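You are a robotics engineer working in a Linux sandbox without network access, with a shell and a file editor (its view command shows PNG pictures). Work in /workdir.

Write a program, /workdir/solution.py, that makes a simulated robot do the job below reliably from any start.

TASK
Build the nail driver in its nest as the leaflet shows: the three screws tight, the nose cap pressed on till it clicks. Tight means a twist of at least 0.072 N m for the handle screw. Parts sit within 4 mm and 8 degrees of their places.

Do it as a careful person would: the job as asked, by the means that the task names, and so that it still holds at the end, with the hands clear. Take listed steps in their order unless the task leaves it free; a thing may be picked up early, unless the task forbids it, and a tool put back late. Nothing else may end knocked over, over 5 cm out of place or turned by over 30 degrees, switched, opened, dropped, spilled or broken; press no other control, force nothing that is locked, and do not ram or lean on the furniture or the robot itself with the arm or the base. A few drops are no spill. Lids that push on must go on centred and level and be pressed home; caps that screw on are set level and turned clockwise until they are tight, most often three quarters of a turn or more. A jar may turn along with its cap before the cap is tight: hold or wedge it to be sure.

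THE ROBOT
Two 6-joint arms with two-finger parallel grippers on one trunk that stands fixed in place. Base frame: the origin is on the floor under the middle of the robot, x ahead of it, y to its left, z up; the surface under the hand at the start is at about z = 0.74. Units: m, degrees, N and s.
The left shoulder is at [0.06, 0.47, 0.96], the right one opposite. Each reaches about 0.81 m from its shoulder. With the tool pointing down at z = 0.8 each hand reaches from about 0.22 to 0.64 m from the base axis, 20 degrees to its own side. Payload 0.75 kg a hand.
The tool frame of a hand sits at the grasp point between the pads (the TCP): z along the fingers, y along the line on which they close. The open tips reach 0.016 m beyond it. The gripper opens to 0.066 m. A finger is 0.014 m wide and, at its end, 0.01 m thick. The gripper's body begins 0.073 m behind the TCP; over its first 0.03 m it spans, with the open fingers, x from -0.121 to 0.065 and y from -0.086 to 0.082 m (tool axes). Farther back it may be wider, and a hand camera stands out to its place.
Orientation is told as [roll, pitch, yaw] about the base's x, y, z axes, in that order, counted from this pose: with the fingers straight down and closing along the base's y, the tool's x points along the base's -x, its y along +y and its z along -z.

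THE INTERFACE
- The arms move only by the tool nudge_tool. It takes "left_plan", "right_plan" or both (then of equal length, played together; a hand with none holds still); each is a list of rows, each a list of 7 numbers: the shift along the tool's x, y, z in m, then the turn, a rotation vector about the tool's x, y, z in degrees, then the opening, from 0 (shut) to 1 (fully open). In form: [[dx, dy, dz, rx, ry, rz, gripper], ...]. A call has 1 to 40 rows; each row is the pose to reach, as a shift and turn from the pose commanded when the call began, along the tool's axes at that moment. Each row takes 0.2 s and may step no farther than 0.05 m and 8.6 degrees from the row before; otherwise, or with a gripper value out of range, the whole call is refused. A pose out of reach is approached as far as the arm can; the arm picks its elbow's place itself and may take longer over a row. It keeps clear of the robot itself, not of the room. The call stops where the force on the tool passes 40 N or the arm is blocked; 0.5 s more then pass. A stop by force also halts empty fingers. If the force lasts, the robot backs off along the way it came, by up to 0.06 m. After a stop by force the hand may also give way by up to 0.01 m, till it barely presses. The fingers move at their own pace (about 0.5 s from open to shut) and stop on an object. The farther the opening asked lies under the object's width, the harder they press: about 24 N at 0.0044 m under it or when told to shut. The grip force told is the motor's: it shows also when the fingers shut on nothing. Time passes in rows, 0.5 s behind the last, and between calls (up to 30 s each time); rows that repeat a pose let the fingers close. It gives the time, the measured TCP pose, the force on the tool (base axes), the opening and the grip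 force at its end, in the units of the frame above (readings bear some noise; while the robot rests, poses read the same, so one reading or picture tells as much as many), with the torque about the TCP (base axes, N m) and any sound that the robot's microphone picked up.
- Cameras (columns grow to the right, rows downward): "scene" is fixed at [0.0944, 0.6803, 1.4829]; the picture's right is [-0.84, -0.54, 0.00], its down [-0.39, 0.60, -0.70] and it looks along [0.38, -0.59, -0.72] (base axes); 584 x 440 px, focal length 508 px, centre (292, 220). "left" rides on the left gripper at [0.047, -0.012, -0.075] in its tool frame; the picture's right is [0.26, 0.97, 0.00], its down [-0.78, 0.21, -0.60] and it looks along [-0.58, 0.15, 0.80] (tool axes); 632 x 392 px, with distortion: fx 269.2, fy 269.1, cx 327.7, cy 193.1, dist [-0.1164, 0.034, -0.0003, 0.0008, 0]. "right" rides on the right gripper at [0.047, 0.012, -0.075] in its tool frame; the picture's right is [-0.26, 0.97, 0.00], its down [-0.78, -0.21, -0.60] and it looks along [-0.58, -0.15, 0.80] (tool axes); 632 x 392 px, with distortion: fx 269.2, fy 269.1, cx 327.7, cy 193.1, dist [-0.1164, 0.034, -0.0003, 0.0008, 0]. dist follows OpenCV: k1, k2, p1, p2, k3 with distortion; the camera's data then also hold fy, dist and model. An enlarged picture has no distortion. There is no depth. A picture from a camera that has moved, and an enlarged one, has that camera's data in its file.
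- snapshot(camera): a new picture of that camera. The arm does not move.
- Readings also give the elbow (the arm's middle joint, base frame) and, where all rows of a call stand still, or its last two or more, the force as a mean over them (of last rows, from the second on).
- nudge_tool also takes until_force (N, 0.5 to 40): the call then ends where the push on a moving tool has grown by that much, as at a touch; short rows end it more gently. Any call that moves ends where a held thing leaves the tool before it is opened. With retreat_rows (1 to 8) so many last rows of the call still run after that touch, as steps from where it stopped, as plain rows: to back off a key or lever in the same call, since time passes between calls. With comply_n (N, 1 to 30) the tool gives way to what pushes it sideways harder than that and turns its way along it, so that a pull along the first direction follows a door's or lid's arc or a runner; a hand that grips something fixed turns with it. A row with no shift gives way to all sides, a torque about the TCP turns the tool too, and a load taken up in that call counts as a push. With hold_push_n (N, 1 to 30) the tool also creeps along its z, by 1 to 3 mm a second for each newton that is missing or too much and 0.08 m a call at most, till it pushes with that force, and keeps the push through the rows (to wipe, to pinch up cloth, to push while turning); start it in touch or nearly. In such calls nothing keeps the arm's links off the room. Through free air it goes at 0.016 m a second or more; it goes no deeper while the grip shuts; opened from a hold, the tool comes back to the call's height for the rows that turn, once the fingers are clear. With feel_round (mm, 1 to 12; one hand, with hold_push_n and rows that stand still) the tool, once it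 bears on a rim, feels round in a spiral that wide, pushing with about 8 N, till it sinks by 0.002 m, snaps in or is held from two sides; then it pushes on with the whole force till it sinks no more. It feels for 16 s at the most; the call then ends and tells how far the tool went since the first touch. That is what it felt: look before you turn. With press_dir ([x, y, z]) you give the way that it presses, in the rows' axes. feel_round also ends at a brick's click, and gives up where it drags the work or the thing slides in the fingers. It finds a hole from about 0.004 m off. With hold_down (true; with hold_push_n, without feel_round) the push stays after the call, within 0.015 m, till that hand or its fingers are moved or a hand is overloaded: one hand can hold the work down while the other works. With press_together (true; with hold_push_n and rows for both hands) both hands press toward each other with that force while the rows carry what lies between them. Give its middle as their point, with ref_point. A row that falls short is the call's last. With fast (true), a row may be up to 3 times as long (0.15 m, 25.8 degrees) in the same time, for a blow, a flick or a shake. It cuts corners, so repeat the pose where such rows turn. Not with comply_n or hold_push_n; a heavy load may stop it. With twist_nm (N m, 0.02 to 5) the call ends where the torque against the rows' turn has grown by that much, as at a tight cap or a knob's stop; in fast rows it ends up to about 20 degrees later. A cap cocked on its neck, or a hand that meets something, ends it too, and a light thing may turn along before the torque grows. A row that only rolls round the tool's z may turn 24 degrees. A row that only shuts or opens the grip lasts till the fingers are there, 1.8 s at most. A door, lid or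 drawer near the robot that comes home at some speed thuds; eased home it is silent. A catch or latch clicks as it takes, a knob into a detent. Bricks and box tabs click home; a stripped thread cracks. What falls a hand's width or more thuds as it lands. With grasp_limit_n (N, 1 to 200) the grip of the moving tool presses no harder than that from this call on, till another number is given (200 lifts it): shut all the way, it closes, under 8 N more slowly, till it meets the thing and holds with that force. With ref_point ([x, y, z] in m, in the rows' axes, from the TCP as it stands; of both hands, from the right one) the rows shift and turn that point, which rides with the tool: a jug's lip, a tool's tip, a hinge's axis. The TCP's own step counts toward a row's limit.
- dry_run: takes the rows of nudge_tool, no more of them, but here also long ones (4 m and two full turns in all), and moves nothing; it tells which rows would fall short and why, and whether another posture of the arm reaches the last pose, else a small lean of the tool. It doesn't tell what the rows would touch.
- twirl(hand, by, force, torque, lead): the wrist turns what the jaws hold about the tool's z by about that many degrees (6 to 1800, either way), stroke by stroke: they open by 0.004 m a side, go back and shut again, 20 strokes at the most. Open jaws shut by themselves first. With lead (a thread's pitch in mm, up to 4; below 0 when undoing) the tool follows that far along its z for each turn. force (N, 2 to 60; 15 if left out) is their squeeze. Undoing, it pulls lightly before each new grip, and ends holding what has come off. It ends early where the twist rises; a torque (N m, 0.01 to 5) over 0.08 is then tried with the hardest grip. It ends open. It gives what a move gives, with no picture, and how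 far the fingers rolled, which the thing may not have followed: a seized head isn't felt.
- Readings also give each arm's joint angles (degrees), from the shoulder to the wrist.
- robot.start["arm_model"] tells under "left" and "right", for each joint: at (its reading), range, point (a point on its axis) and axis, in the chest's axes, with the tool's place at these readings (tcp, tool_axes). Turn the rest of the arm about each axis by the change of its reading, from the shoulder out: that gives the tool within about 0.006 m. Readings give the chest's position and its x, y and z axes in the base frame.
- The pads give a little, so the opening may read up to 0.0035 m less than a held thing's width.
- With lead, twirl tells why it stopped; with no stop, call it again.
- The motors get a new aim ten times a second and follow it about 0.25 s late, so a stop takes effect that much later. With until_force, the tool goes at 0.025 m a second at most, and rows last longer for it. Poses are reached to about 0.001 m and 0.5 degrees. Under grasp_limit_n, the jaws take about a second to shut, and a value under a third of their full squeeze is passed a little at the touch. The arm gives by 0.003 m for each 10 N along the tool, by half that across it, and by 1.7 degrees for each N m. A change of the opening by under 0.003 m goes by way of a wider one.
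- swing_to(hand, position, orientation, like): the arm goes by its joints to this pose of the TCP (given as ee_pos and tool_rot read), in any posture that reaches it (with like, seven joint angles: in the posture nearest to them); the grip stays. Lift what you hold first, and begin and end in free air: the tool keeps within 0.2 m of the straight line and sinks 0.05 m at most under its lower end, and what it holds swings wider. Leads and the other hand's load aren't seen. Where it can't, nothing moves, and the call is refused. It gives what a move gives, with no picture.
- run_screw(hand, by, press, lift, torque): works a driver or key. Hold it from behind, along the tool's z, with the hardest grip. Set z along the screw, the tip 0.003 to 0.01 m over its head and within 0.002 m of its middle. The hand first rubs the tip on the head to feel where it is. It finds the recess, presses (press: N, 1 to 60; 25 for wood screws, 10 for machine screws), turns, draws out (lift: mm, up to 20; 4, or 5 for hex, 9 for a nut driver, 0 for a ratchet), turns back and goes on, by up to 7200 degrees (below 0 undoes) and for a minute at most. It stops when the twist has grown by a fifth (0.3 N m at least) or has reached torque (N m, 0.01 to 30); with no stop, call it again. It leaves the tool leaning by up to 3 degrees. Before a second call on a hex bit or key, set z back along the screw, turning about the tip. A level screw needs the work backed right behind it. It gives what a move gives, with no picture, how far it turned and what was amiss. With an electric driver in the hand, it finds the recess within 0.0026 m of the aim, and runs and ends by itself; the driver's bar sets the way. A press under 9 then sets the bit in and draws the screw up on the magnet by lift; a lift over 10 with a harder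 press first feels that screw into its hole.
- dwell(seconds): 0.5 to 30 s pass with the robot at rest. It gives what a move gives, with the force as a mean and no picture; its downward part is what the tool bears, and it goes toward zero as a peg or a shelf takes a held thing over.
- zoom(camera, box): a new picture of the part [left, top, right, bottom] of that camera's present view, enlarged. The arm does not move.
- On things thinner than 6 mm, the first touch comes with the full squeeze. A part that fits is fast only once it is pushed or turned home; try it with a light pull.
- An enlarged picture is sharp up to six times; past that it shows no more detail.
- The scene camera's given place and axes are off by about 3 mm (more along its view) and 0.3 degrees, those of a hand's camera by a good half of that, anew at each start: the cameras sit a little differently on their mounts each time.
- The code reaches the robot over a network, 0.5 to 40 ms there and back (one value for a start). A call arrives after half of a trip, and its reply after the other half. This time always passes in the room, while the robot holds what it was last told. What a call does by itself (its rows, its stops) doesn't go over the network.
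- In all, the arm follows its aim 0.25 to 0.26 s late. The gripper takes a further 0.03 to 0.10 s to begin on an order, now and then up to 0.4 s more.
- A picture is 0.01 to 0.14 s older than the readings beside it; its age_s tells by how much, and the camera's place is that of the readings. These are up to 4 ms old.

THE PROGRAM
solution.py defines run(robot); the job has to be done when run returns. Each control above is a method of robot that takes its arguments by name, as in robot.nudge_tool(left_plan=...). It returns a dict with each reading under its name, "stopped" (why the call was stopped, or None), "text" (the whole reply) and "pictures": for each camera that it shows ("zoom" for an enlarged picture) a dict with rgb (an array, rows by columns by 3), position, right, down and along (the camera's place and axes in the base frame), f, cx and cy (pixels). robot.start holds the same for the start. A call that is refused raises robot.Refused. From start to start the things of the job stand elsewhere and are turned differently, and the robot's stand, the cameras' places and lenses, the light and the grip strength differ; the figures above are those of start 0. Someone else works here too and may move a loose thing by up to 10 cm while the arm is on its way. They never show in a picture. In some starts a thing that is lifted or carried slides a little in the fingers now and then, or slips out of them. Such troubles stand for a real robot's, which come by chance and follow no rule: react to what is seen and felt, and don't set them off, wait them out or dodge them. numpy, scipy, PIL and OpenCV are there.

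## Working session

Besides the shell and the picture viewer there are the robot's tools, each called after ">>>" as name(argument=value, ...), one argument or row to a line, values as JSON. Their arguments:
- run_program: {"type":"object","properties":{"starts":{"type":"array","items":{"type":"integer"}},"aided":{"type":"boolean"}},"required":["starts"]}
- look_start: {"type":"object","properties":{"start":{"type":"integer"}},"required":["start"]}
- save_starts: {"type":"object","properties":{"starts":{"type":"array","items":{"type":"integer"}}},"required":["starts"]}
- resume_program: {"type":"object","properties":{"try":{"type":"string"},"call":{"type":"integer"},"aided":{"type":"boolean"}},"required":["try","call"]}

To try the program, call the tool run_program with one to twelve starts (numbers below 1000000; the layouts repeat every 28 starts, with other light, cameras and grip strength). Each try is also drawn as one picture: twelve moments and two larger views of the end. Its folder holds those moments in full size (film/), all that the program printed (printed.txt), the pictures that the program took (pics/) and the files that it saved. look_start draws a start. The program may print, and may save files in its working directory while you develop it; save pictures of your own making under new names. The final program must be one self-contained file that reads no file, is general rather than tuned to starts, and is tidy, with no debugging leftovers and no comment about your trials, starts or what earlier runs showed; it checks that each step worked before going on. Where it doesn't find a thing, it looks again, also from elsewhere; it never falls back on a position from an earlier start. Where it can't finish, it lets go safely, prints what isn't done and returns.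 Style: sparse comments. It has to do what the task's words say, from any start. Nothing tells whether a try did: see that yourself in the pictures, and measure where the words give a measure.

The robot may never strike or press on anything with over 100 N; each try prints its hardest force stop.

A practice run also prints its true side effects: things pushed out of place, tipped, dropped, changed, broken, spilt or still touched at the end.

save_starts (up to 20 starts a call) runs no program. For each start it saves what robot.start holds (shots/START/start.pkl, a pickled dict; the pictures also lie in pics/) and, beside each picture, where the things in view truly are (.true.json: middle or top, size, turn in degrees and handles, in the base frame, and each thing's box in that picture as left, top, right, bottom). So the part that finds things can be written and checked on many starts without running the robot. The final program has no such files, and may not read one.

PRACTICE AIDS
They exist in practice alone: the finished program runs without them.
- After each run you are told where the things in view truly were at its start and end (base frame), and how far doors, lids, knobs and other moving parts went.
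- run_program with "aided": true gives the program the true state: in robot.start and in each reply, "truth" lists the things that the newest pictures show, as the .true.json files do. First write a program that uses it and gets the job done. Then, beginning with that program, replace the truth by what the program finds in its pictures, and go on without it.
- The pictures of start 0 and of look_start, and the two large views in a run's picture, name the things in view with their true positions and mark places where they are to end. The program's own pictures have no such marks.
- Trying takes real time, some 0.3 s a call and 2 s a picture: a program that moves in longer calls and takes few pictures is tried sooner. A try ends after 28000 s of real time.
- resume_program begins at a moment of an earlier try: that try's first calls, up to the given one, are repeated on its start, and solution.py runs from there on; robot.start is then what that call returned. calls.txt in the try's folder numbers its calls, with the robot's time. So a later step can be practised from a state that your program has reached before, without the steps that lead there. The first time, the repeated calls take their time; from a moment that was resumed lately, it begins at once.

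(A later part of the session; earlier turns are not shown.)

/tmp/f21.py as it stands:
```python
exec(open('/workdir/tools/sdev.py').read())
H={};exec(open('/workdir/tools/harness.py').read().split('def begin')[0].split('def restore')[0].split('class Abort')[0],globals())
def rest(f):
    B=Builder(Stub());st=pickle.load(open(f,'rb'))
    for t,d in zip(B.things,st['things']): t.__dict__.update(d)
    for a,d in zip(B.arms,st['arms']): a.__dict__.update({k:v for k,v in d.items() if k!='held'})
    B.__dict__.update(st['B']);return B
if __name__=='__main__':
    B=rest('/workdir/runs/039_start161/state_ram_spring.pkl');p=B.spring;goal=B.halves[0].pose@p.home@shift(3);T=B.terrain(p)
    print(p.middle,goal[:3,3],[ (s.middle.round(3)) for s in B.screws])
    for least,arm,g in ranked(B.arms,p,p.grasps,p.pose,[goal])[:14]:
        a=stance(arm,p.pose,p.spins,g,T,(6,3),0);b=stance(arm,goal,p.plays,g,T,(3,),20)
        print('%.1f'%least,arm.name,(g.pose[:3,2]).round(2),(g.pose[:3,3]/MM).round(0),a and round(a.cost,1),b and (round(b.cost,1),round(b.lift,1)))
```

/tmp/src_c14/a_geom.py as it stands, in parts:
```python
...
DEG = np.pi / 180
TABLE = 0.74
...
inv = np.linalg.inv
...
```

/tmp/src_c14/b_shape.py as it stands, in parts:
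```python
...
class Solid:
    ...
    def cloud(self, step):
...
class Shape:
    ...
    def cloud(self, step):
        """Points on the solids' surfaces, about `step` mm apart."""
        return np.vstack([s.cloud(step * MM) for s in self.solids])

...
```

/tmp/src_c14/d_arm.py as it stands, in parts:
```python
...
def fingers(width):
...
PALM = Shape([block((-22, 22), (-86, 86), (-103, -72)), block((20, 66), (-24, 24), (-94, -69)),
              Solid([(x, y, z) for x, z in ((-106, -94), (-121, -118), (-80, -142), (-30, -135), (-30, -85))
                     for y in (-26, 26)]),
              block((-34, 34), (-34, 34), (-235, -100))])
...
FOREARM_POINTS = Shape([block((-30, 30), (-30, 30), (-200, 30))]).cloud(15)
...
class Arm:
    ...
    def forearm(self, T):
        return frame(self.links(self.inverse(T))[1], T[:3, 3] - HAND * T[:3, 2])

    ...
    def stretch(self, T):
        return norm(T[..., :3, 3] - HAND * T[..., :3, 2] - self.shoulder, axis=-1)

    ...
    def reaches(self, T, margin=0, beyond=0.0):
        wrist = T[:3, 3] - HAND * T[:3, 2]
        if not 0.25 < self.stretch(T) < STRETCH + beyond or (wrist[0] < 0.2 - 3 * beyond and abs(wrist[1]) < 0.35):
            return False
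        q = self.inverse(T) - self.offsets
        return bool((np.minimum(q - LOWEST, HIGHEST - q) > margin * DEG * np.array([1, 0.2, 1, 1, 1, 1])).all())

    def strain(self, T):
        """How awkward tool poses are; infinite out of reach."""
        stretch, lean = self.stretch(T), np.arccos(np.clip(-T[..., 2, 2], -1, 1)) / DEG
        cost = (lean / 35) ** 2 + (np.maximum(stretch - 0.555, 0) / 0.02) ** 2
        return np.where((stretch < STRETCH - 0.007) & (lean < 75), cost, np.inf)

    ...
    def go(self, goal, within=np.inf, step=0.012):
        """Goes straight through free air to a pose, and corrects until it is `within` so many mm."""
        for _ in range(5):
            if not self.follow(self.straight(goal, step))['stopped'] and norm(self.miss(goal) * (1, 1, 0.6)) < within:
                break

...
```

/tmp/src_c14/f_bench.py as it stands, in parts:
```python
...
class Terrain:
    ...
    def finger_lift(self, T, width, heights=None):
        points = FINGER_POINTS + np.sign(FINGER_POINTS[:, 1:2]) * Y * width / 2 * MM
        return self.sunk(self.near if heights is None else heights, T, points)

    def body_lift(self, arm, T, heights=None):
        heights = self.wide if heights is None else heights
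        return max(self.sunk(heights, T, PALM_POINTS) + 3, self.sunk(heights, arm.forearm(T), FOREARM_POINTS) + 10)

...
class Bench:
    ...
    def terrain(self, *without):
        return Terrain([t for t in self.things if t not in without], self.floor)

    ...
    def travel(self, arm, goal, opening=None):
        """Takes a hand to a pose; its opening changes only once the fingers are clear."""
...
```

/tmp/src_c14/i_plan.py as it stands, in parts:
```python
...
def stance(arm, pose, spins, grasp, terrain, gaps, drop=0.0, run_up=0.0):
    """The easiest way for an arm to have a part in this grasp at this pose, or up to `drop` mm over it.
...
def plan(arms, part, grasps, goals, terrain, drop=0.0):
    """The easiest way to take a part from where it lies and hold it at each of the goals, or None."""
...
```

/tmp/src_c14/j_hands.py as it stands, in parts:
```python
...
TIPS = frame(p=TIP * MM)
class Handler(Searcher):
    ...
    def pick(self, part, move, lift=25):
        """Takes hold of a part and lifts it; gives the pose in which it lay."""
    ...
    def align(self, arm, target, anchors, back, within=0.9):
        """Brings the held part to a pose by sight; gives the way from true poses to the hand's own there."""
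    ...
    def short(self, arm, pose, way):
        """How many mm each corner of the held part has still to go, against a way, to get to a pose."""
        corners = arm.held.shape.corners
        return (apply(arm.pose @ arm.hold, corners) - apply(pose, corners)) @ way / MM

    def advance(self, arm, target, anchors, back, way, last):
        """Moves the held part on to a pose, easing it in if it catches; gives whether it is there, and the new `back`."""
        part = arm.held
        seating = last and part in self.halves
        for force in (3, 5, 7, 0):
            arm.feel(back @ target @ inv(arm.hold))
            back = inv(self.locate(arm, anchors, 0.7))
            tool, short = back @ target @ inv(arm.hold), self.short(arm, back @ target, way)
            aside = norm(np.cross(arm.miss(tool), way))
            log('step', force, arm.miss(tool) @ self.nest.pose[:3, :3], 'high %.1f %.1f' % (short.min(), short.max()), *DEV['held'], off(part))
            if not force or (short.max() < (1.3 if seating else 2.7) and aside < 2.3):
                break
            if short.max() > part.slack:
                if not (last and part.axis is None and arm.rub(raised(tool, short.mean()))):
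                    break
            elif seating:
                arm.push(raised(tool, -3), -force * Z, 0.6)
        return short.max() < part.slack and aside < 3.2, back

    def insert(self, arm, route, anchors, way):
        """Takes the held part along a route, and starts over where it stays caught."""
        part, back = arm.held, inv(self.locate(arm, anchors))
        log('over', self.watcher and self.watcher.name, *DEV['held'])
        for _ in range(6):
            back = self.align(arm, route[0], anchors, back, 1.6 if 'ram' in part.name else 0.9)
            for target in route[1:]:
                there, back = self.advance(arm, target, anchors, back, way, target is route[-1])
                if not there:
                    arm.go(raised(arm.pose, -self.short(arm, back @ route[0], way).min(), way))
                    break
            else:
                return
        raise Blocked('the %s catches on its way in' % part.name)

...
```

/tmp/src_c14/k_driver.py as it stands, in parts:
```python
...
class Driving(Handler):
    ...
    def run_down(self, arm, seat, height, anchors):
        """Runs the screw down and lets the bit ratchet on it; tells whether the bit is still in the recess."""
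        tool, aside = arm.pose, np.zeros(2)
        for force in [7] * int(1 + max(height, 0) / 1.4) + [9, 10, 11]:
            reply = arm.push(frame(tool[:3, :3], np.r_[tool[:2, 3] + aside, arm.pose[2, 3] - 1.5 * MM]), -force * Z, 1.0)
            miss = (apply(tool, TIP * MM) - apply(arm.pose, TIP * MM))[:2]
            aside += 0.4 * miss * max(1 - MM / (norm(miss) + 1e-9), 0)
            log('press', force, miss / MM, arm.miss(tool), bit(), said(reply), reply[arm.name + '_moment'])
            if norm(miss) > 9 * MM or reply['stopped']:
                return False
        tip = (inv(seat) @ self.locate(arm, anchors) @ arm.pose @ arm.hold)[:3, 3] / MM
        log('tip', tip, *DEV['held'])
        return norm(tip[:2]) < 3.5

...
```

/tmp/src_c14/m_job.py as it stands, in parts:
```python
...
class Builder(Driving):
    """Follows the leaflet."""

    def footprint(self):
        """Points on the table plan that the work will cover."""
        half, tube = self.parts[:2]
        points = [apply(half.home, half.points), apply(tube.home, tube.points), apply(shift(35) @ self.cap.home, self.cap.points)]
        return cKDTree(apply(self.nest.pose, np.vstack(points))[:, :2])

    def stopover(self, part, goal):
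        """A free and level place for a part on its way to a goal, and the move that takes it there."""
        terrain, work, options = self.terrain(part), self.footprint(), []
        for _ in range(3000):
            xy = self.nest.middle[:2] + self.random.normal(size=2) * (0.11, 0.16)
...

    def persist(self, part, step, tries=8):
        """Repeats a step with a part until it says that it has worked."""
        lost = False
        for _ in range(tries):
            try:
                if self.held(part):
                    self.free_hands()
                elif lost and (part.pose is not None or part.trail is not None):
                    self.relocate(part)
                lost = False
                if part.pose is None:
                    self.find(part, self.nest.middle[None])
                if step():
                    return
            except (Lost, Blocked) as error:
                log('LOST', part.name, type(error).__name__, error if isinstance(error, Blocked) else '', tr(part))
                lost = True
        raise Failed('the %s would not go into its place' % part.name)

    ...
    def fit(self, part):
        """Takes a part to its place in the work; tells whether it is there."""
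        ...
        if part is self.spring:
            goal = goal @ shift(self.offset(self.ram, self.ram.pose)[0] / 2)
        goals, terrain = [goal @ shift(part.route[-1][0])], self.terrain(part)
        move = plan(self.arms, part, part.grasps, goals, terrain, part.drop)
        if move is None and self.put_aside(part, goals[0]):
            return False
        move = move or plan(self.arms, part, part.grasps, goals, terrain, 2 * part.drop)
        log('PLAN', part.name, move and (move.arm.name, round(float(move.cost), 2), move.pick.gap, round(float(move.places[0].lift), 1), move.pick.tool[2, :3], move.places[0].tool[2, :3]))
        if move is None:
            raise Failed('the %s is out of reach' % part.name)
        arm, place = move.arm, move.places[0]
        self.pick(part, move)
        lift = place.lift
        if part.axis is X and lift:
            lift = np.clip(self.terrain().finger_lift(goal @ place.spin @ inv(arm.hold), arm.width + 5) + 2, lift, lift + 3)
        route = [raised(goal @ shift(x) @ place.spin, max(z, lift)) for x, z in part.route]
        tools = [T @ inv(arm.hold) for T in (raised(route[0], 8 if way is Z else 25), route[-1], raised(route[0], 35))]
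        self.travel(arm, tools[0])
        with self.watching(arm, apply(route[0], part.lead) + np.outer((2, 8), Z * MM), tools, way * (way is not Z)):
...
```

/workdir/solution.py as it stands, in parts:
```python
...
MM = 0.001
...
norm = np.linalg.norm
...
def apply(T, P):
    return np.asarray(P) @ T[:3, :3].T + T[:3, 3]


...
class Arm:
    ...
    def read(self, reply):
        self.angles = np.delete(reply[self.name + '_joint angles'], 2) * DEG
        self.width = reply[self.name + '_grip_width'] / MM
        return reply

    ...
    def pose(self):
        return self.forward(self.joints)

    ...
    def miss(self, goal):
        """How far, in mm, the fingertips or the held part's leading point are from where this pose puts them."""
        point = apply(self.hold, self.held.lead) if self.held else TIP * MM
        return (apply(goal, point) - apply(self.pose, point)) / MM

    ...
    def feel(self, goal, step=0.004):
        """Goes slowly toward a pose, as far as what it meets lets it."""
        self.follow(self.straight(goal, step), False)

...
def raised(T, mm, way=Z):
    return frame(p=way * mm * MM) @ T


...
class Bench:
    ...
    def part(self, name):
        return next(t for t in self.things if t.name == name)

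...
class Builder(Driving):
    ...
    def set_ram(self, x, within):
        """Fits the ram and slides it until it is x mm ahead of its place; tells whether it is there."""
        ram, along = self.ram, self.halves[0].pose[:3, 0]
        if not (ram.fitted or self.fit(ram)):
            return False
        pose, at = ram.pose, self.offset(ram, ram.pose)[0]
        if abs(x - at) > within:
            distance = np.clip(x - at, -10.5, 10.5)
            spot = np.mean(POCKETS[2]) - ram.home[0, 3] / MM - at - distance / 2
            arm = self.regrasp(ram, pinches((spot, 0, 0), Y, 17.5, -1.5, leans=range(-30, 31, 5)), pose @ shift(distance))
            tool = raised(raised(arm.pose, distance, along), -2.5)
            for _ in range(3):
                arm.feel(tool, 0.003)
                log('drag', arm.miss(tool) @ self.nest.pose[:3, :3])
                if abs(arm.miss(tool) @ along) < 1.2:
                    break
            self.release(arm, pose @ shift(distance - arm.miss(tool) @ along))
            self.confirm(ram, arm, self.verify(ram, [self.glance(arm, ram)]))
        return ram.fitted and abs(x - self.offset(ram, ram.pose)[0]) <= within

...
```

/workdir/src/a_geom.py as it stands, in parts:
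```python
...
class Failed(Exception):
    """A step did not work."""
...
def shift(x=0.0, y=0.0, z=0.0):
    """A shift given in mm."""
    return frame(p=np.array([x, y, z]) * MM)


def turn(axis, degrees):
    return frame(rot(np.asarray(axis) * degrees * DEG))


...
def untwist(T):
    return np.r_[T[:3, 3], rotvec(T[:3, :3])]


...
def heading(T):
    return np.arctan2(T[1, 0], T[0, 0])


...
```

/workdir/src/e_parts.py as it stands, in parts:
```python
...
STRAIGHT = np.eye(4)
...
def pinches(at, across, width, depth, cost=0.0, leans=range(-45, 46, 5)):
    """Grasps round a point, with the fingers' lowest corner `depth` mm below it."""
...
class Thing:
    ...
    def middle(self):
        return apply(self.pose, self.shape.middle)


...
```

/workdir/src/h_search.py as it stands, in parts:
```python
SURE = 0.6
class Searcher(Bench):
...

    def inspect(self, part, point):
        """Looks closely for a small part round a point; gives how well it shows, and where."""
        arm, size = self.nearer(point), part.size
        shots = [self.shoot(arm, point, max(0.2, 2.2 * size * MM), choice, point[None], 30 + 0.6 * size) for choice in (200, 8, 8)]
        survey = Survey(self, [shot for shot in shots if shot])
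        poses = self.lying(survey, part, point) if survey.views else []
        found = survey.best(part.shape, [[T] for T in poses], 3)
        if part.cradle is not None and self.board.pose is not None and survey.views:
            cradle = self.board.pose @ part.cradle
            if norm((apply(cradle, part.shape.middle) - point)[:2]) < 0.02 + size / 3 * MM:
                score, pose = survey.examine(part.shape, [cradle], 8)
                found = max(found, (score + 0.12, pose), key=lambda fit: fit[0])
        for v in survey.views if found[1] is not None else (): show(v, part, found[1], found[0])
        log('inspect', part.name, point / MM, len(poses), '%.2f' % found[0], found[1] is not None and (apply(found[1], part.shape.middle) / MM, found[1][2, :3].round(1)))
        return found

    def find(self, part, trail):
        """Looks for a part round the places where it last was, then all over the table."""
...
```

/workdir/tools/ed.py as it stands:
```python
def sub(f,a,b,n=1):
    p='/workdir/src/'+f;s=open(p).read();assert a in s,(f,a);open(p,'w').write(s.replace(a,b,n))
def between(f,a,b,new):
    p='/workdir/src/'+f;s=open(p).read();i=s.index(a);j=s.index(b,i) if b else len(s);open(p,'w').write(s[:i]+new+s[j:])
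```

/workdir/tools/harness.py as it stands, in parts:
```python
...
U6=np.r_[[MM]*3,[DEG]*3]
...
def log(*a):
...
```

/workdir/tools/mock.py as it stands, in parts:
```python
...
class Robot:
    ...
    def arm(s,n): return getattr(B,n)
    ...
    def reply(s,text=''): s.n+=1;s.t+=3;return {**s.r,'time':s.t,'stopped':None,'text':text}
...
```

```bash
cd /workdir; for s in 204 197; do echo == $s; awk '/CHECKPOINT driver/{f=1} /CHECKPOINT cap/{f=0} f' runs/042_start$s/log.txt | grep " peck\| tip \| rise\|press 11\|PLAN\| aim" | sed 's/ [0-9]*s / /; s/  */ /g; s/\[ /[/g; s/ \]/]/g; s/(\[.*//; s/ax\[[^]]*\]//' | cut -c1-110; done | head -64
```

```text
== 204
624 aim left [0.38 0.15 13.62] B[0. 0.] z13 sz4  turn -0 yaw 14
626 peck [-1.3 -1.32 -1.68] [0. 0.] B[1. 1.] z8 sz4  turn -0 yaw 14
640 press 11 [1.41 0.35] [0.68 0.7 5.53] B[0. 2.] z4 sz-0  turn -3321 yaw -77 
644 tip [-2.78 1.03 5.74] [0.89 0.88] [1.35 0.14 -0.99 -0.3 0.16 0.05]
646 rise 0.73 [-0.13 0.32 -0.88] T[0, 0, -1] t0 y-77.0
660 aim left [0.49 0.16 12.9] B[1. 1.] z14 sz4  turn -3321 yaw -107
662 peck [-1.23 0.04 -1.35] [0. 0.] B[1. 1.] z8 sz4  turn -3321 yaw -107
676 press 11 [-4.41 0.13] [-3.98 -0.26 8.1] B[7. -1.] z0 sz-0  turn -6922 yaw 174 
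680 tip [0.73 6.76 -0.33] [0.9 0.84] [1.34 -0.07 -1.05 0.05 0.21 -0.24]
682 rise 0.79 [-0.26 -0.18 -0.3] T[0, 0, -1] t0 y174.0
693 aim left [-0.42 0.8 6.67] B[-1. 0.] z7 sz-0  turn -6922 yaw 174
695 peck [0.2 -0.16 1.22] [-0.74 0.03] B[0. 0.] z2 sz-0  turn -6922 yaw 174
703 press 11 [0.68 0.56] [-1.01 0.75 -0.06] B[-1. 1.] z3 sz-0  turn -8425 yaw 170 
707 tip [-1.34 -0.99 2.66] [0.9 0.85] [1.29 0.04 -0.99 -0.11 0.36 0.23]
709 rise 0.70 [-0.01 0.08 -0.7] T[0, 1, -1] t0 y170.0
721 aim None [0.02 -0.97 13.1] B[0. -1.] z15 sz4  turn -8425 yaw 137
723 peck [-1.24 -1.62 -1.07] [0. 0.] B[1. 1.] z8 sz4  turn -8425 yaw 137
737 press 11 [-1.35 -1.44] [-0.23 -2.07 8.31] B[0. 0.] z2 sz-0  turn -12267 yaw 63 
739 tip [-0.38 -0.38 -0.13] [0.9] [0.79 -0.03 -0.48 0.21 -1.24 0.33]
741 rise 0.83 [0.31 -0.16 2.] T[0, 0, -1] t0 y63.0
752 aim None [0.41 -0.38 11.16] B[1. 0.] z13 sz-0  turn -12267 yaw 63
754 peck [1.86 1.02 2.16] [-0.74 -0.97] B[0. -1.] z4 sz-0  turn -12267 yaw 63
764 press 11 [-2.07 -1.09] [-1.99 -1.57 3.97] B[3. 8.] z1 sz-0  turn -15112 yaw 58 
766 tip [-8.57 1.65 -1.36] [0.83] [0.91 -0.02 -0.19 -0.18 3.16 -0.34]
768 rise 0.63 [0.31 -0.09 1.83] T[0, -1, -1] t0 y58.0
781 aim None [0.68 0.84 11.38] B[2. 1.] z13 sz-0  turn -15112 yaw 58
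783 peck [0.34 -0.95 2.13] [0.37 -0.36] B[1. 1.] z3 sz-0  turn -15112 yaw 58
793 press 11 [-0.38 -2.03] [-0.84 -2.31 3.05] B[0. 0.] z1 sz-0  turn -16703 yaw 51 
795 tip [-0.85 -0.55 -0.2] [0.82] [1.09 -0.06 -1.05 0.26 -0.68 0.22]
797 rise 0.77 [0.59 -0.01 4.2] T[-1, 0, -1] t0 y51.0
== 197
979 aim None [0.24 -0.98 13.52] B[0. -1.] z13 sz4  turn -0 yaw -150
981 peck [-4.78 -3.18 0.53] [0. 0.] B[4. 5.] z5 sz4  turn -0 yaw -151
1010 aim None [-0.67 -0.47 13.15] B[-1. -2.] z15 sz4  turn -0 yaw -150
1012 peck [0.29 0.45 0.83] [-2.5 -1.91] B[0. -1.] z7 sz4  turn -15 yaw -152
1026 press 11 [2.06 1.3] [5.93 2.9 39.11] B[-10. -14.] z-31 sz4  turn -4022 yaw 108 
1028 tip [13.37 -7.93 -31.43] [0.87] [-0.68 0.09 -0.1 0.13 -3.96 1.09]
1030 rise 0.00 [-0. 0. 0.] T[0, 0, 4] t0 y108.0
1042 aim None [-0.03 0.56 12.57] B[0. 0.] z13 sz4  turn -4022 yaw 107
1044 peck [-2.73 -0.28 -1.28] [-2.32 -1.64] B[0. -1.] z7 sz4  turn -4154 yaw 0
1058 aim None [-0.54 -0.6 13.03] B[0. -1.] z13 sz4  turn -4154 yaw 0
1060 peck [1.17 -0.42 0.44] [-2.5 -1.81] B[0. 0.] z6 sz4  turn -4154 yaw 0
1074 press 11 [-0.12 -0.12] [-0. 0.39 5.96] B[-1. -8.] z0 sz4  turn -11568 yaw -158 
1076 tip [7.04 -0.16 -0.92] [0.88] [-0.24 -0.04 0. 0.27 -3.04 -0.14]
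1078 rise 0.76 [-0.09 0.57 7.77] T[0, 1, 4] t0 y-158.0
1099 aim None [-0.94 -0.65 14.77] B[-1. -1.] z16 sz4  turn -11568 yaw -158
1101 peck [-0.12 1.45 0.19] [-1.8 -2.06] B[0. -2.] z9 sz4  turn -11568 yaw -158
1117 press 11 [2.08 -0.24] [0.79 -0.29 6.77] B[-1. 0.] z2 sz-0  turn -15474 yaw 107 
1119 tip [-0.38 -0.16 3.74] [0.89] [0.88 -0.14 -0.6 0.52 0.53 -0.56]
1121 rise 0.77 [0.3 0.22 4.43] T[0, 1, -1] t0 y107.0
1128 aim None [-1.68 0.39 11.79] B[-2. -1.] z11 sz-0  turn -15474 yaw 107
1130 peck [0.24 -0.08 1.65] [-1.87 -1.19] B[-1. -1.] z4 sz-0  turn -15474 yaw 107
1144 press 11 [-3.09 3.83] [-6.49 4.58 4.48] B[6. 1.] z0 sz-0  turn -20076 yaw 107 
1146 tip [-1.87 5.99 0.77] [0.89] [0.75 0.13 -0.32 -0.57 2.61 -0.21]
1148 rise 0.81 [-0.36 0.06 0.82] T[0, 0, -1] t0 y107.0
1177 aim None [0.16 1.4 9.67] B[0. 1.] z8 sz-0  turn -20076 yaw 107
1179 peck [0.74 0.14 -0.92] [-1.73 -1.24] B[0. 0.] z2 sz-0  turn -20076 yaw 107
1187 press 11 [2.64 0.68] [0.95 1.24 1.04] B[0. -1.] z3 sz-0  turn -21396 yaw 90 
1189 tip [0.07 -0.4 4.57] [0.88] [1.06 -0.11 -0.8 0.43 0.21 -0.3]
1191 rise 0.86 [0.01 0.16 2.68] T[0, 0, -1] t0 y90.0
1219 aim left [-0.93 -0.07 13.1] B[0. -2.] z14 sz4  turn -21396 yaw -136
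1221 peck [-0.4 -0.4 0.98] [0. 0.] B[0. 0.] z7 sz4  turn -21396 yaw -136
1235 press 11 [-0.29 -1.57] [-0.76 -1.65 6.58] B[-1. 0.] z1 sz-0  turn -25249 yaw 143 
```

```bash
cd /workdir; cat > /tmp/e2.py <<'E'
exec(open('/workdir/tools/ed.py').read())
sub('m_job.py',"""            tool = raised(raised(arm.pose, distance, along), -2.5)
            for _ in range(3):
                arm.feel(tool, 0.003)
                log('drag', arm.miss(tool) @ self.nest.pose[:3, :3])
                if abs(arm.miss(tool) @ along) < 1.2:
                    break
""","""            tool, lead = raised(raised(arm.pose, distance, along), -2.5), 0
            for _ in range(4):
                arm.feel(raised(tool, lead, along), 0.003)
                log('drag', arm.miss(tool) @ self.nest.pose[:3, :3])
                if abs(arm.miss(tool) @ along) < 1.2:
                    break
                lead = np.clip(lead + 0.7 * arm.miss(tool) @ along, -4, 4)
""")
sub('j_hands.py',"def advance(self, arm, target, anchors, back, way, last):","def advance(self, arm, target, anchors, back, way, last, slack):")
sub('j_hands.py',"for force in (3, 5, 7, 0):","for force, near in zip((3, 5, 7, 0), np.minimum((2.7, 3.4, 4.1, 9), slack)):")
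sub('j_hands.py',"(1.3 if seating else 2.7)","(1.3 if seating else near if part.axis is X else 2.7)")
sub('j_hands.py',"if short.max() > part.slack:","if short.max() > slack:")
sub('j_hands.py',"return short.max() < part.slack and","return short.max() < slack and")
sub('j_hands.py',"""        for _ in range(6):
            back = self.align(""","""        for attempt in range(6):
            slack = part.slack + 0.5 * attempt * (part.drop > 3)
            back = self.align(""")
sub('j_hands.py',"way, target is route[-1])","way, target is route[-1], slack)")
sub('k_driver.py',"if norm(miss) > 9 * MM or reply['stopped']:","if norm(miss) > 9 * MM or arm.miss(tool)[2] > height + 8 or reply['stopped']:")
sub('h_search.py',"def inspect(self, part, point):","def inspect(self, part, point, again=True):")
sub('h_search.py',"""        return found

    def find(""","""        if again and 0.47 < found[0] <= SURE:
            return max(found, self.inspect(part, apply(found[1], part.shape.middle), False), key=lambda fit: fit[0])
        return found

    def find(""")
E
python3 /tmp/e2.py; grep -n "drop" src/e_parts.py | head; sed -i 's/slack = part.slack + 0.5 \* attempt \* (part.drop > 3)/slack = part.slack + 0.5 * attempt * (part.axis is X and part.drop > 3)/' src/j_hands.py; tools/build.sh tools/harness.py tools/main_dev.py; python3 tools/lint.py solution.py; cat /tmp/q/some.sh; ls runs/*/state_looked.pkl | sed 's/.*start//; s/\/.*//' | awk '{print $1%28}' | sort -nu | tr '\n' ' '; (timeout 200 python3 tools/mock.py solution.py runs/042_start198/state_looked.pkl 1 0.15 | tail -3) & (timeout 200 python3 tools/mock.py solution.py runs/042_start204/state_looked.pkl 2 0.1 | tail -3); wait
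```

```text
85:    """A loose part. It belongs at `home`, gets there by `route` (mm along the nest and up) and may fall `drop` mm.
90:    def __init__(self, name, shape, home, grasps, route, drop=1.0, axis=None, weight=0.0, cradle=None):
92:        self.home, self.grasps, self.route, self.drop = shift(*home), grasps, route, drop
113:    def round_part(name, shape, home, width, holds, route, drop, cradle, weight=0.0):
115:        return Part(name, shape, (*home, HALF), grasps, route, drop, X, weight, shift(*cradle))
undefined set()
self attrs set()
unused {'_', 'restore', 'run', '__getattr__'}
cd /workdir; cp solution.py /tmp/q/sol.py
one(){ echo "$1: $(OMP_NUM_THREADS=1 OPENBLAS_NUM_THREADS=1 python3 tools/mock.py /tmp/q/sol.py $2 0 0 2>&1 | grep -v FIND | sed 's/array.*//; s/{.*//' | tr '\n' ' ' | cut -c1-400)"; }
export -f one
cat /tmp/q/s2.txt | xargs -P2 -L1 bash -c 'one $0 $1'
0 1 2 3 4 5 6 7 8 9 10 11 12 13 14 15 16 17 18 19 20 21 22 23 24 25 26 27 11 FIND screw [ 306.46 -131.18  760.45]
undone []
calls 461 34s {'FOUND': 1, 'stopover': 1, 'ASIDE': 1, 'sight': 16, 'pick': 16, 'set': 1, 'TRUTH': 15, 'FIND': 1, 'PLAN': 12, 'lifted': 10, 'over': 12, 'align': 17, 'step': 20, 'arrived': 12, 'check': 11, 'SLIDE': 2, 'drag': 2, 'rise': 9, 'aim': 5, 'peck': 5, 'press': 21, 'tip': 3, 'put': 2, 'snap': 2}
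216 FIND button [508.68 131.88 747.  ]
undone []
calls 494 40s {'FOUND': 1, 'stopover': 3, 'ASIDE': 3, 'sight': 19, 'pick': 19, 'set': 4, 'TRUTH': 18, 'FIND': 3, 'PLAN': 12, 'lifted': 11, 'over': 12, 'align': 15, 'step': 20, 'arrived': 12, 'check': 12, 'SLIDE': 3, 'drag': 2, 'rise': 9, 'aim': 3, 'peck': 3, 'press': 21, 'tip': 3, 'put': 2, 'snap': 14}
```

```bash
cd /workdir; cat src/i_plan.py; ls runs/*_start183/ runs/*_start183/film | head -8; cat > /tmp/t3.py <<'E'
__name__='x';exec(open('/tmp/f21.py').read())
f=sorted(glob.glob('/workdir/runs/04*_start183/state_looked.pkl'))[-1];B=rest(f)
im=np.clip((B.terrain().exact-TABLE)*2500,0,255).astype(np.uint8)[150:900,200:1300]
im=cv2.applyColorMap(np.uint8(np.sqrt(im/255)*255),cv2.COLORMAP_TURBO)[::-1,::-1].copy()
cv2.imwrite('/tmp/m.png',im)
for t in B.things: print(t.name,(t.middle/MM).round(),round(heading(t.pose)/DEG))
E
python3 /tmp/t3.py
```

```text
# ---------------------------------------------------------------- choosing grasps

Stance = namedtuple('Stance', 'cost tool spin gap lift')
Move = namedtuple('Move', 'cost arm grasp pick places')


def way_out(T):
    """The steepest direction in which the fingers can leave what is between them."""
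    return unit(Z - T[2, 1] * T[:3, 1])


def stance(arm, pose, spins, grasp, terrain, gaps, drop=0.0, run_up=0.0):
    """The easiest way for an arm to have a part in this grasp at this pose, or up to `drop` mm over it.

    The hand must also have room `run_up` mm farther along the part.
    """
    tools = pose @ spins @ grasp.pose
    costs, best = arm.strain(tools), None
    for k in np.argsort(costs)[:np.isfinite(costs).sum()]:
        if best and best.cost < costs[k]:
            break
        T, before = tools[k], raised(tools[k], run_up, pose[:3, 0])
        if not (arm.reaches(T, 4) and arm.reaches(raised(before, 45), 2)):
            continue
        for gap in gaps:
            lift = max(terrain.finger_lift(raised(T, h, way_out(T)), grasp.width + 2 * gap) for h in (0, 8, 20)) + 1
            cost = costs[k] + 0.3 * (gaps[0] - gap) + max(lift, 0) * 1.5 / max(drop, 1)
            if (lift <= drop and (not best or cost < best.cost)
                    and all(terrain.body_lift(arm, raised(tool, max(lift, 0))) < 0 for tool in (T, before))):
                best = Stance(cost, T, spins[k], gap, max(lift, 0))
    return best


def estimates(arm, grasps, pose, spins, picking):
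    """For each grasp, the least strain of holding a part at this pose."""
    tools = np.array([g.skew @ g.pose if picking else g.pose for g in grasps])
    return arm.strain((pose @ spins)[:, None] @ tools).min(axis=0)


def ranked(arms, part, grasps, pose, goals):
    """(least cost, arm, grasp) for all ways to take a part from a pose to goals, the easiest first."""
    options = []
    for arm in arms:
        least = estimates(arm, grasps, pose, part.spins, True)
        least += sum(estimates(arm, grasps, goal, part.plays, False) for goal in goals)
        options += [(cost + g.cost, arm, g) for cost, g in zip(least, grasps)]
    return sorted(options, key=lambda o: o[0])


def plan(arms, part, grasps, goals, terrain, drop=0.0):
    """The easiest way to take a part from where it lies and hold it at each of the goals, or None."""
    best, limit, run_up = None, np.inf, part.route[0][0] - part.route[-1][0]
    for least, arm, grasp in ranked(arms, part, grasps, part.pose, goals):
        if least >= limit:
            break
        gaps = (min(6, (SPAN - grasp.width) / 2), 3) if grasp.skew is STRAIGHT else (10,)
        stances = [stance(arm, part.pose, part.spins @ grasp.skew, grasp, terrain, gaps, 0 if part.cradled else 2.5)]
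        for goal in goals:
            stances.append(stances[-1] and stance(arm, goal, part.plays, grasp, terrain, (3,), drop, run_up))
        if stances[-1] and grasp.cost + sum(s.cost for s in stances) < limit:
            limit = grasp.cost + sum(s.cost for s in stances)
            best = Move(limit, arm, grasp, stances[0], stances[1:])
    return best
runs/040_start183/:
calls.txt
film
film.png
log.txt
pics
printed.txt
solution.py
nest [423.  66. 752.] -91
board [562. -69. 749.] -113
screw stand [ 362. -191.  750.] -91
screwdriver block [ 558. -297.  834.] -60
leaflet [819. 113. 880.] -7
pegged half [431. 313. 751.] -88
tube [602. -45. 762.] -113
buffer [ 513. -104.  759.] -113
ram [562.  15. 757.] -113
ram spring [534. -53. 757.] -113
button spring [ 495. -146.  752.] -113
button [591. 153. 747.] -24
drilled half [609. 303. 749.] 0
screw [364. -73. 754.] -2
screw [393. 213. 754.] 0
screw [ 727. -221.  754.] -1
cap [ 554. -160.  759.] -113
driver [ 514. -323.  856.] -60
```

View /tmp/m.png

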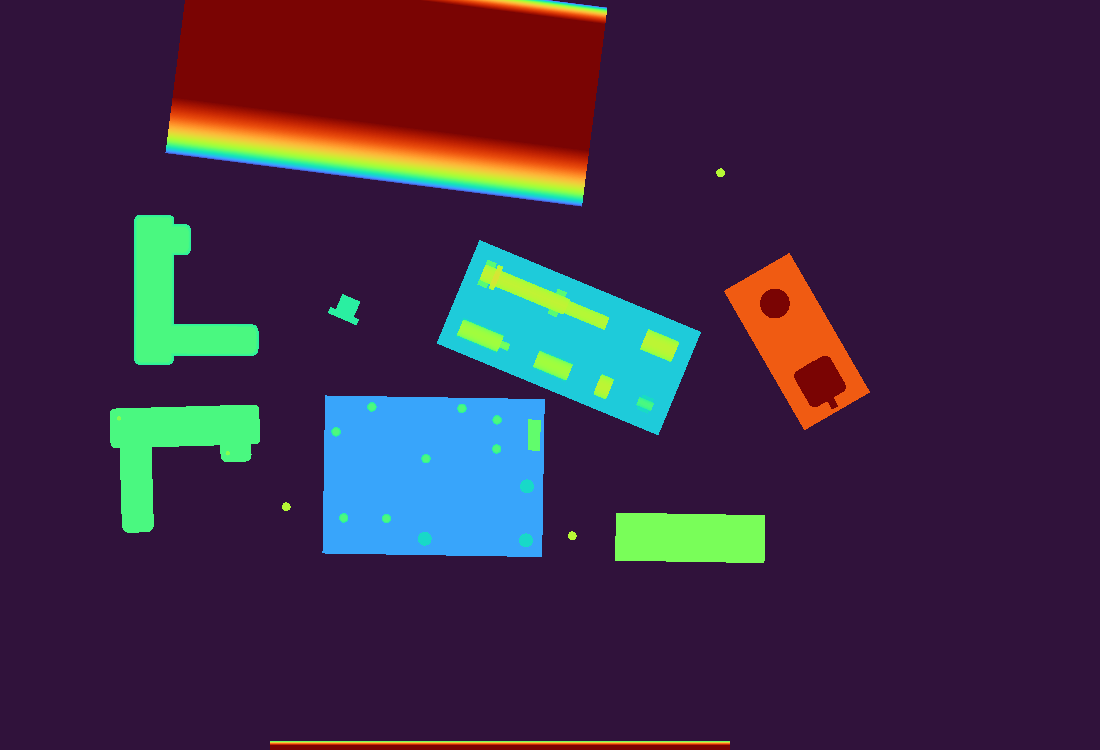

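```bash
cd /workdir; cat > /tmp/t4.py <<'E'
__name__='x';exec(open('/tmp/f21.py').read())
f=sorted(glob.glob('/workdir/runs/04*_start183/state_looked.pkl'))[-1];B=rest(f)
s=B.screws[2]
for p in B.parts[:8]: p.pose=B.nest.pose@p.home
T=B.terrain(s);arm=B.right
tall=np.vstack([apply(t.pose,t.shape.cloud(4)) for t in (B.rack,B.driver,B.leaflet,B.board,B.cap)]);K=cKDTree(tall)
P=PALM.cloud(6);out=[]
for lean in range(-65,66,5):
  for g in pinches((0,0,1),Y,9,4,0,[lean])[:1]:
    for roll in (-20,-10,0,10,20):
      for a in range(0,360,3):
        tool=s.pose@turn(Z,a)@turn(X,roll)@g.pose
        if arm.stretch(tool)<.594 and arm.reaches(tool,3) and arm.reaches(raised(tool,45),2):
            W=np.vstack([apply(tool,P),apply(arm.forearm(tool),FOREARM_POINTS)])
            c=min(K.query(W)[0].min(),W[:,2].min()-TABLE)/MM
            out.append((c,lean,roll,a,arm.stretch(tool),T.body_lift(arm,tool),T.body_lift(arm,tool,T.near)))
out.sort(reverse=True)
for r in (0,10,-10):
  for o in [o for o in out if o[2]==r][:7]: print('clear %.1f lean %d roll %d az %d stretch %.3f lift %.1f near %.1f'%o)
E
python3 /tmp/t4.py
```

```text
clear 1.1 lean -45 roll 0 az 354 stretch 0.585 lift 27.3 near 16.7
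clear 1.1 lean 45 roll 0 az 174 stretch 0.582 lift 95.0 near 18.3
clear 1.0 lean -45 roll 0 az 357 stretch 0.581 lift 27.3 near 16.7
clear 1.0 lean 45 roll 0 az 177 stretch 0.577 lift 42.0 near 30.1
clear 0.9 lean -45 roll 0 az 3 stretch 0.574 lift 91.0 near 65.3
clear 0.9 lean -50 roll 0 az 357 stretch 0.570 lift 92.0 near 33.0
clear 0.9 lean -40 roll 0 az 3 stretch 0.586 lift 73.8 near 46.3
clear 1.0 lean -50 roll 10 az 348 stretch 0.569 lift 125.0 near 113.6
clear 1.0 lean 40 roll 10 az 237 stretch 0.586 lift 102.2 near 50.9
clear 0.9 lean -45 roll 10 az 39 stretch 0.584 lift 76.8 near 56.8
clear 0.9 lean 45 roll 10 az 186 stretch 0.577 lift 157.6 near 38.6
clear 0.8 lean -50 roll 10 az 351 stretch 0.565 lift 118.5 near 31.0
clear 0.8 lean -60 roll 10 az 48 stretch 0.570 lift 112.0 near 51.7
clear 0.8 lean -45 roll 10 az 357 stretch 0.567 lift 104.8 near 79.4
clear 1.0 lean -55 roll -10 az 0 stretch 0.568 lift 96.9 near 38.3
clear 1.0 lean -45 roll -10 az 3 stretch 0.585 lift 26.7 near 19.9
clear 1.0 lean -50 roll -10 az 3 stretch 0.573 lift 36.4 near 32.2
clear 0.8 lean -45 roll -10 az 60 stretch 0.584 lift 109.1 near 57.1
clear 0.8 lean 45 roll -10 az 162 stretch 0.583 lift 128.8 near 115.2
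clear 0.8 lean -50 roll -10 az 6 stretch 0.568 lift 128.3 near 32.2
clear 0.8 lean -40 roll -10 az 36 stretch 0.575 lift 127.1 near 62.2
```

```bash
cd /workdir; cat > /tmp/e3.py <<'E'
exec(open('/workdir/tools/ed.py').read())
sub('m_job.py','''    def persist(self, part''','''    def make_room(self, part):
        """Pushes the screwdriver block a little aside, once, if that puts a part within reach; tells whether it has."""
        home, terrain = self.rack.pose, self.terrain()
        for side in () if self.shoved else (-1, 1):
            self.rack.pose = self.driver.pose = home @ shift(30 * side)
            helps = plan(self.arms, part, part.spares, [], self.terrain(part))
            self.rack.pose = self.driver.pose = home
            pushes = [(stance(arm, home, STRAIGHT[None], grasp, terrain, (0,)), arm)
                      for arm in self.arms for grasp in pinches((-54 * side, 40, 30), Y, 50, 0)]
            push, arm = min(pushes, key=lambda p: p[0].cost if p[0] else np.inf)
            log('ROOM', side, bool(helps), push and (arm.name, push.cost, push.tool[:3, 2]))
            if helps and push:
                self.shoved, above = True, raised(push.tool, 70, -push.tool[:3, 2])
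                self.travel(arm, above, 50)
                arm.go(push.tool, 1.5)
                arm.feel(raised(push.tool, 49 * side, home[:3, 0]))
                log('shoved', arm.miss(push.tool))
                arm.go(above)
                self.find(self.driver, self.driver.middle[None])
                log('block', untwist(inv(home) @ self.rack.pose) / U6)
                return True
        return False

    def persist(self, part''')
sub('m_job.py',"""        if move is None:
            raise Failed('the %s is out of reach' % part.name)
        arm, place""","""        if move is None and self.make_room(part):
            return False
        if move is None:
            raise Failed('the %s is out of reach' % part.name)
        arm, place""")
sub('m_job.py','''    """Follows the leaflet."""

''','''    """Follows the leaflet."""

    shoved = False

''')
E
python3 /tmp/e3.py; cat > /tmp/t4.py <<'E'
__name__='x';exec(open('/tmp/f21.py').read())
f=sorted(glob.glob('/workdir/runs/04*_start183/state_looked.pkl'))[-1];B=rest(f)
s=B.screws[2]
for p in B.parts[:8]: p.pose=B.nest.pose@p.home
home=B.rack.pose
for d in (-40,-30,15,20,25,30,35,40):
  for dy in (0,):
    B.rack.pose=B.driver.pose=home@shift(d,dy);m=plan(B.arms,s,s.spares,[],B.terrain(s))
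    m2=m and [plan(B.arms,s,s.grasps,[B.nest.pose@k.home],B.terrain(s),s.drop) for k in B.screws]
    print(d,dy,m and (round(m.cost,1),m.pick.tool[:3,2]),m2 and [k and round(k.cost,1) for k in m2])
B.rack.pose=B.driver.pose=home;terrain=B.terrain()
for side in(1,-1):
  for x in (48,54,60):
    P=[(stance(arm, home, STRAIGHT[None], grasp, terrain, (0,)), arm) for arm in B.arms for grasp in pinches((-x * side, 40, 30), Y, 50, 0)]
    print(side,x,[(a.name,round(p.cost,1),p.tool[:3,2],(inv(home)@p.tool@TIPS)[:3,3]/MM) for p,a in sorted([p for p in P if p[0]],key=lambda p:p[0].cost)[:2]])
E
python3 /tmp/t4.py
```

```text
-40 0 None None
-30 0 None None
15 0 None None
20 0 None None
25 0 None None
30 0 None None
35 0 None None
40 0 None None
1 48 [('right', np.float64(0.7), array([ 0.25, -0.43, -0.87]), array([-44.97,  40.  ,  32.5 ])), ('right', np.float64(1.0), array([ 0.29, -0.5 , -0.82]), array([-45.13,  40.  ,  32.87]))]
1 54 [('right', np.float64(0.7), array([ 0.25, -0.43, -0.87]), array([-50.97,  40.  ,  32.5 ])), ('right', np.float64(1.0), array([ 0.29, -0.5 , -0.82]), array([-51.13,  40.  ,  32.87]))]
1 60 [('right', np.float64(0.5), array([ 0.21, -0.37, -0.91]), array([-57.32,  40.  ,  32.11])), ('right', np.float64(0.7), array([ 0.25, -0.43, -0.87]), array([-56.97,  40.  ,  32.5 ]))]
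-1 48 [('right', np.float64(2.5), array([-0.29,  0.5 , -0.82]), array([45.13, 40.  , 32.87])), ('right', np.float64(3.8), array([-0.32,  0.56, -0.77]), array([45.32, 40.  , 33.21]))]
-1 54 [('right', np.float64(1.7), array([-0.25,  0.43, -0.87]), array([50.97, 40.  , 32.5 ])), ('right', np.float64(2.8), array([-0.29,  0.5 , -0.82]), array([51.13, 40.  , 32.87]))]
-1 60 [('right', np.float64(1.1), array([-0.21,  0.37, -0.91]), array([57.32, 40.  , 32.11])), ('right', np.float64(2.0), array([-0.25,  0.43, -0.87]), array([56.97, 40.  , 32.5 ]))]
```

```bash
cd /workdir; cat > /tmp/t4.py <<'E'
__name__='x';exec(open('/tmp/f21.py').read())
f=sorted(glob.glob('/workdir/runs/04*_start183/state_looked.pkl'))[-1];B=rest(f)
s=B.screws[2]
for p in B.parts[:8]: p.pose=B.nest.pose@p.home
home=B.rack.pose;arm=B.right
m=plan(B.arms,s,s.spares,[],B.terrain(s,B.rack,B.driver));print(m and (m.cost,m.pick.tool[:3,2]))
tools=[s.pose@sp@g.pose for g in s.spares for sp in s.spins]
tools=[T for T in tools if np.isfinite(arm.strain(T)) and arm.reaches(T,4) and arm.reaches(raised(T,45),2)]
T0=B.terrain(s,B.rack,B.driver);tools=[T for T in tools if T0.body_lift(arm,T)<0 and T0.finger_lift(T,15)<1.5]
print(len(tools),[(round(np.degrees(np.arccos(-T[2,2]))),round(np.degrees(np.arctan2(T[1,2],T[0,2]))),int(T[2,0]>0)) for T in tools][::2])
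for a in (0,-20,20):
  print('turn',a)
  for dy in range(40,-41,-20):
    row=[]
    for dx in range(-40,41,20):
        B.rack.pose=B.driver.pose=home@shift(dx,dy+46)@turn(Z,a)@shift(0,-46);T=B.terrain(s)
        row.append('%4d/%-4d'%(min(T.body_lift(arm,t) for t in tools),min(T.body_lift(arm,t,T.near) for t in tools)))
    print(dy,*row)
E
python3 /tmp/t4.py
```

```text
(np.float64(1.8588951615719227), array([ 0.67,  0.23, -0.71]))
82 [(45, -1, 0), (45, 9, 0), (45, 19, 0), (45, 29, 0), (45, 39, 0), (45, -6, 0), (40, 9, 0), (40, 19, 0), (40, 29, 0), (40, 39, 0), (45, -1, 0), (45, 9, 0), (45, 19, 0), (45, 29, 0), (45, 39, 0), (40, 4, 0), (40, 14, 0), (40, 24, 0), (40, 34, 0), (60, -1, 0), (60, 39, 0), (60, 49, 0), (60, -6, 0), (55, 4, 0), (55, 44, 0), (55, -11, 0), (50, -1, 0), (50, 34, 0), (50, 44, 0), (50, -11, 0), (60, -1, 0), (60, 39, 0), (60, 49, 0), (60, -6, 0), (55, 4, 0), (55, 44, 0), (55, -11, 0), (50, -1, 0), (50, 34, 0), (50, 44, 0), (50, -11, 0)]
turn 0
40   98/82    110/93    127/106   117/98    106/96  
20   78/-18    85/50    102/91     95/18     92/18  
0   43/-27    39/12     27/16     18/-5     18/-21 
-20   -6/-38    23/-38     4/-38    -5/-47   -26/-47 
-40  -26/-38   -15/-38   -38/-38   -47/-47   -47/-47 
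turn -20
40  107/87    127/105   117/97    106/97    106/93  
20   83/18    105/27     97/51     87/51     83/4   
0   14/-11    59/16     49/-14    43/-29    -5/-35 
-20  -27/-47    23/-38     4/-38   -19/-47   -47/-47 
-40  -38/-47   -15/-38   -15/-38   -38/-47   -47/-47 
turn 20
40   87/4     103/79    117/88    118/106   109/97  
20   56/4      65/51    102/54    101/27     87/18  
0    4/4      49/30     57/0      23/-10    18/-23 
-20   11/-6      5/-26    -5/-38   -22/-47   -35/-47 
-40   33/-26   -16/-26   -26/-38   -38/-47   -47/-47 
```

```bash
cd /workdir; cat > /tmp/e3.py <<'E'
exec(open('/workdir/tools/ed.py').read())
between('m_job.py','    def make_room(self','    def persist(self, part','''    def make_room(self, part):
        """Pushes the screwdriver block a little aside, once, if that puts a part within reach; tells whether it has."""
        home, terrain, spins = self.rack.pose, self.terrain(), self.screws[0].spins
        for spot, way in () if self.shoved else (((0, 144), -Y), ((0, -52), Y), ((-56, 46), X), ((56, 46), -X)):
            way, spot = home[:3, :3] @ way, home @ shift(*spot, 46)
            self.rack.pose = self.driver.pose = raised(home, 32, way)
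            helps = plan(self.arms, part, part.spares, [], self.terrain(part))
            self.rack.pose = self.driver.pose = home
            pushes = [(stance(arm, spot, spins, fist, terrain, (0,)), arm) for arm in self.arms for fist in pinches((0, 0, 0), Y, 0, 0)]
            push, arm = min(pushes, key=lambda p: p[0].cost if p[0] else np.inf)
            log('ROOM', way, bool(helps), push and (arm.name, push.cost, push.tool[:3, 2]))
            if helps and push:
                self.shoved = True
                self.travel(arm, raised(push.tool, 40), 0)
                arm.go(push.tool, 1.5)
                arm.feel(raised(push.tool, 47, way))
                log('shoved', arm.miss(push.tool))
                arm.go(push.tool)
                self.find(self.driver, self.driver.middle[None])
                log('block', untwist(inv(home) @ self.rack.pose) / U6)
                return True
        return False

''')
E
python3 /tmp/e3.py; cat > /tmp/t4.py <<'E'
__name__='x';exec(open('/tmp/f21.py').read())
f=sorted(glob.glob('/workdir/runs/04*_start183/state_looked.pkl'))[-1];B=rest(f)
s=B.screws[2]
for p in B.parts[:8]: p.pose=B.nest.pose@p.home
home=B.rack.pose;terrain=B.terrain()
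for d in (22,26,30,34,38,42):
    B.rack.pose=B.driver.pose=home@shift(0,-d);m=plan(B.arms,s,s.spares,[],B.terrain(s))
    m2=m and [plan(B.arms,s,s.grasps,[B.nest.pose@k.home],B.terrain(s),s.drop) for k in B.screws]
    print(d,m and (round(m.cost,1),m.pick.tool[:3,2]),m2 and [k and round(k.cost,1) for k in m2])
B.rack.pose=B.driver.pose=home;t=time.time()
spot=home@shift(0,144,46)
P=[(stance(arm, spot, s.spins, g, terrain, (0,)), arm) for arm in B.arms for g in pinches((0,0,0), Y, 0, 0)]
for p,a in sorted([p for p in P if p[0]],key=lambda p:p[0].cost)[:4]:
    F=apply(inv(home)@p.tool,fingers(0).cloud(1.5))/MM
    print(a.name,round(p.cost,1),p.tool[:3,2],(inv(home)@p.tool)[:3,:3].T.round(2).tolist(),'contact',F[F[:,2]<60][np.argmin(F[F[:,2]<60,1])])
print(time.time()-t)
E
python3 /tmp/t4.py
```

```text
22 (np.float64(3.6), array([ 0.7 , -0.07, -0.71])) [np.float64(8.7), np.float64(5.8), np.float64(5.8)]
26 (np.float64(2.8), array([ 0.71, -0.01, -0.71])) [np.float64(7.7), np.float64(5.0), np.float64(5.0)]
30 (np.float64(2.8), array([ 0.71, -0.01, -0.71])) [np.float64(7.7), np.float64(5.0), np.float64(5.0)]
34 (np.float64(2.8), array([ 0.71, -0.01, -0.71])) [np.float64(7.2), np.float64(5.0), np.float64(5.0)]
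38 (np.float64(2.8), array([ 0.71, -0.01, -0.71])) [np.float64(7.2), np.float64(5.0), np.float64(5.0)]
42 (np.float64(2.8), array([ 0.71, -0.01, -0.71])) [np.float64(7.2), np.float64(5.0), np.float64(5.0)]
1.5563795566558838
```

```bash
cd /workdir; cat > /tmp/t4.py <<'E'
__name__='x';exec(open('/tmp/f21.py').read())
f=sorted(glob.glob('/workdir/runs/04*_start183/state_looked.pkl'))[-1];B=rest(f)
s=B.screws[2]
for p in B.parts[:8]: p.pose=B.nest.pose@p.home
home=B.rack.pose;terrain=B.terrain()
for x in (0,-15,-28):
 for y in (144,152):
  for z in (46,54):
    spot=home@shift(x,y,z)
    P=[(stance(arm, spot, s.spins, g, terrain, (0,),60), arm) for arm in B.arms for g in pinches((0,0,0), Y, 0, 0,0,range(-60,61,5))]
    P=sorted([p for p in P if p[0]],key=lambda p:(p[0].lift>0,p[0].cost))
    for p,a in P[:1]:
        F=apply(inv(home)@p.tool,fingers(0).cloud(1.5))/MM
        print(x,y,z,len(P),a.name,round(p.cost,1),round(p.lift),(inv(home)@p.tool)[:3,:3].T.round(2).tolist(),'contact',F[F[:,2]<60][np.argmin(F[F[:,2]<60,1])])
E
python3 /tmp/t4.py
```

```text
0 144 46 14 right 2.2 6 [[-0.58, -0.27, -0.77], [-0.42, 0.91, 0.0], [0.69, 0.32, -0.64]] contact [-17.88 120.88  59.54]
0 144 54 16 right 2.0 0 [[-0.58, -0.27, -0.77], [-0.42, 0.91, 0.0], [0.69, 0.32, -0.64]] contact [ -7.61 132.65  59.79]
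0 152 46 16 right 2.7 0 [[-0.6, -0.22, -0.77], [-0.34, 0.94, 0.0], [0.72, 0.26, -0.64]] contact [-19.83 130.52  59.54]
0 152 54 16 right 2.5 0 [[-0.52, -0.24, -0.82], [-0.42, 0.91, 0.0], [0.74, 0.35, -0.57]] contact [ -9.71 138.41  59.91]
-15 144 46 24 right 3.3 0 [[-0.79, -0.21, -0.57], [-0.26, 0.97, 0.0], [0.55, 0.15, -0.82]] contact [-27.29 130.17  59.45]
-15 144 54 24 right 1.3 0 [[0.69, 0.32, 0.64], [0.42, -0.91, 0.0], [0.58, 0.27, -0.77]] contact [-22.13 133.42  59.87]
-15 152 46 20 right 1.8 0 [[-0.64, -0.3, -0.71], [-0.42, 0.91, 0.0], [0.64, 0.3, -0.71]] contact [-29.25 131.89  59.42]
-15 152 54 22 right 1.7 0 [[0.61, 0.35, 0.71], [0.5, -0.87, 0.0], [0.61, 0.35, -0.71]] contact [-23.   139.36  59.93]
-28 144 46 28 right 1.4 0 [[0.69, 0.32, 0.64], [0.42, -0.91, 0.0], [0.58, 0.27, -0.77]] contact [-44.87 122.39  59.92]
-28 144 54 28 right 1.0 0 [[0.71, 0.41, 0.57], [0.5, -0.87, 0.0], [0.5, 0.29, -0.82]] contact [-32.81 134.53  59.58]
-28 152 46 26 right 1.3 0 [[0.66, 0.38, 0.64], [0.5, -0.87, 0.0], [0.56, 0.32, -0.77]] contact [-42.92 129.    59.92]
-28 152 54 28 right 1.3 0 [[0.66, 0.38, 0.64], [0.5, -0.87, 0.0], [0.56, 0.32, -0.77]] contact [-34.18 140.84  59.87]
```

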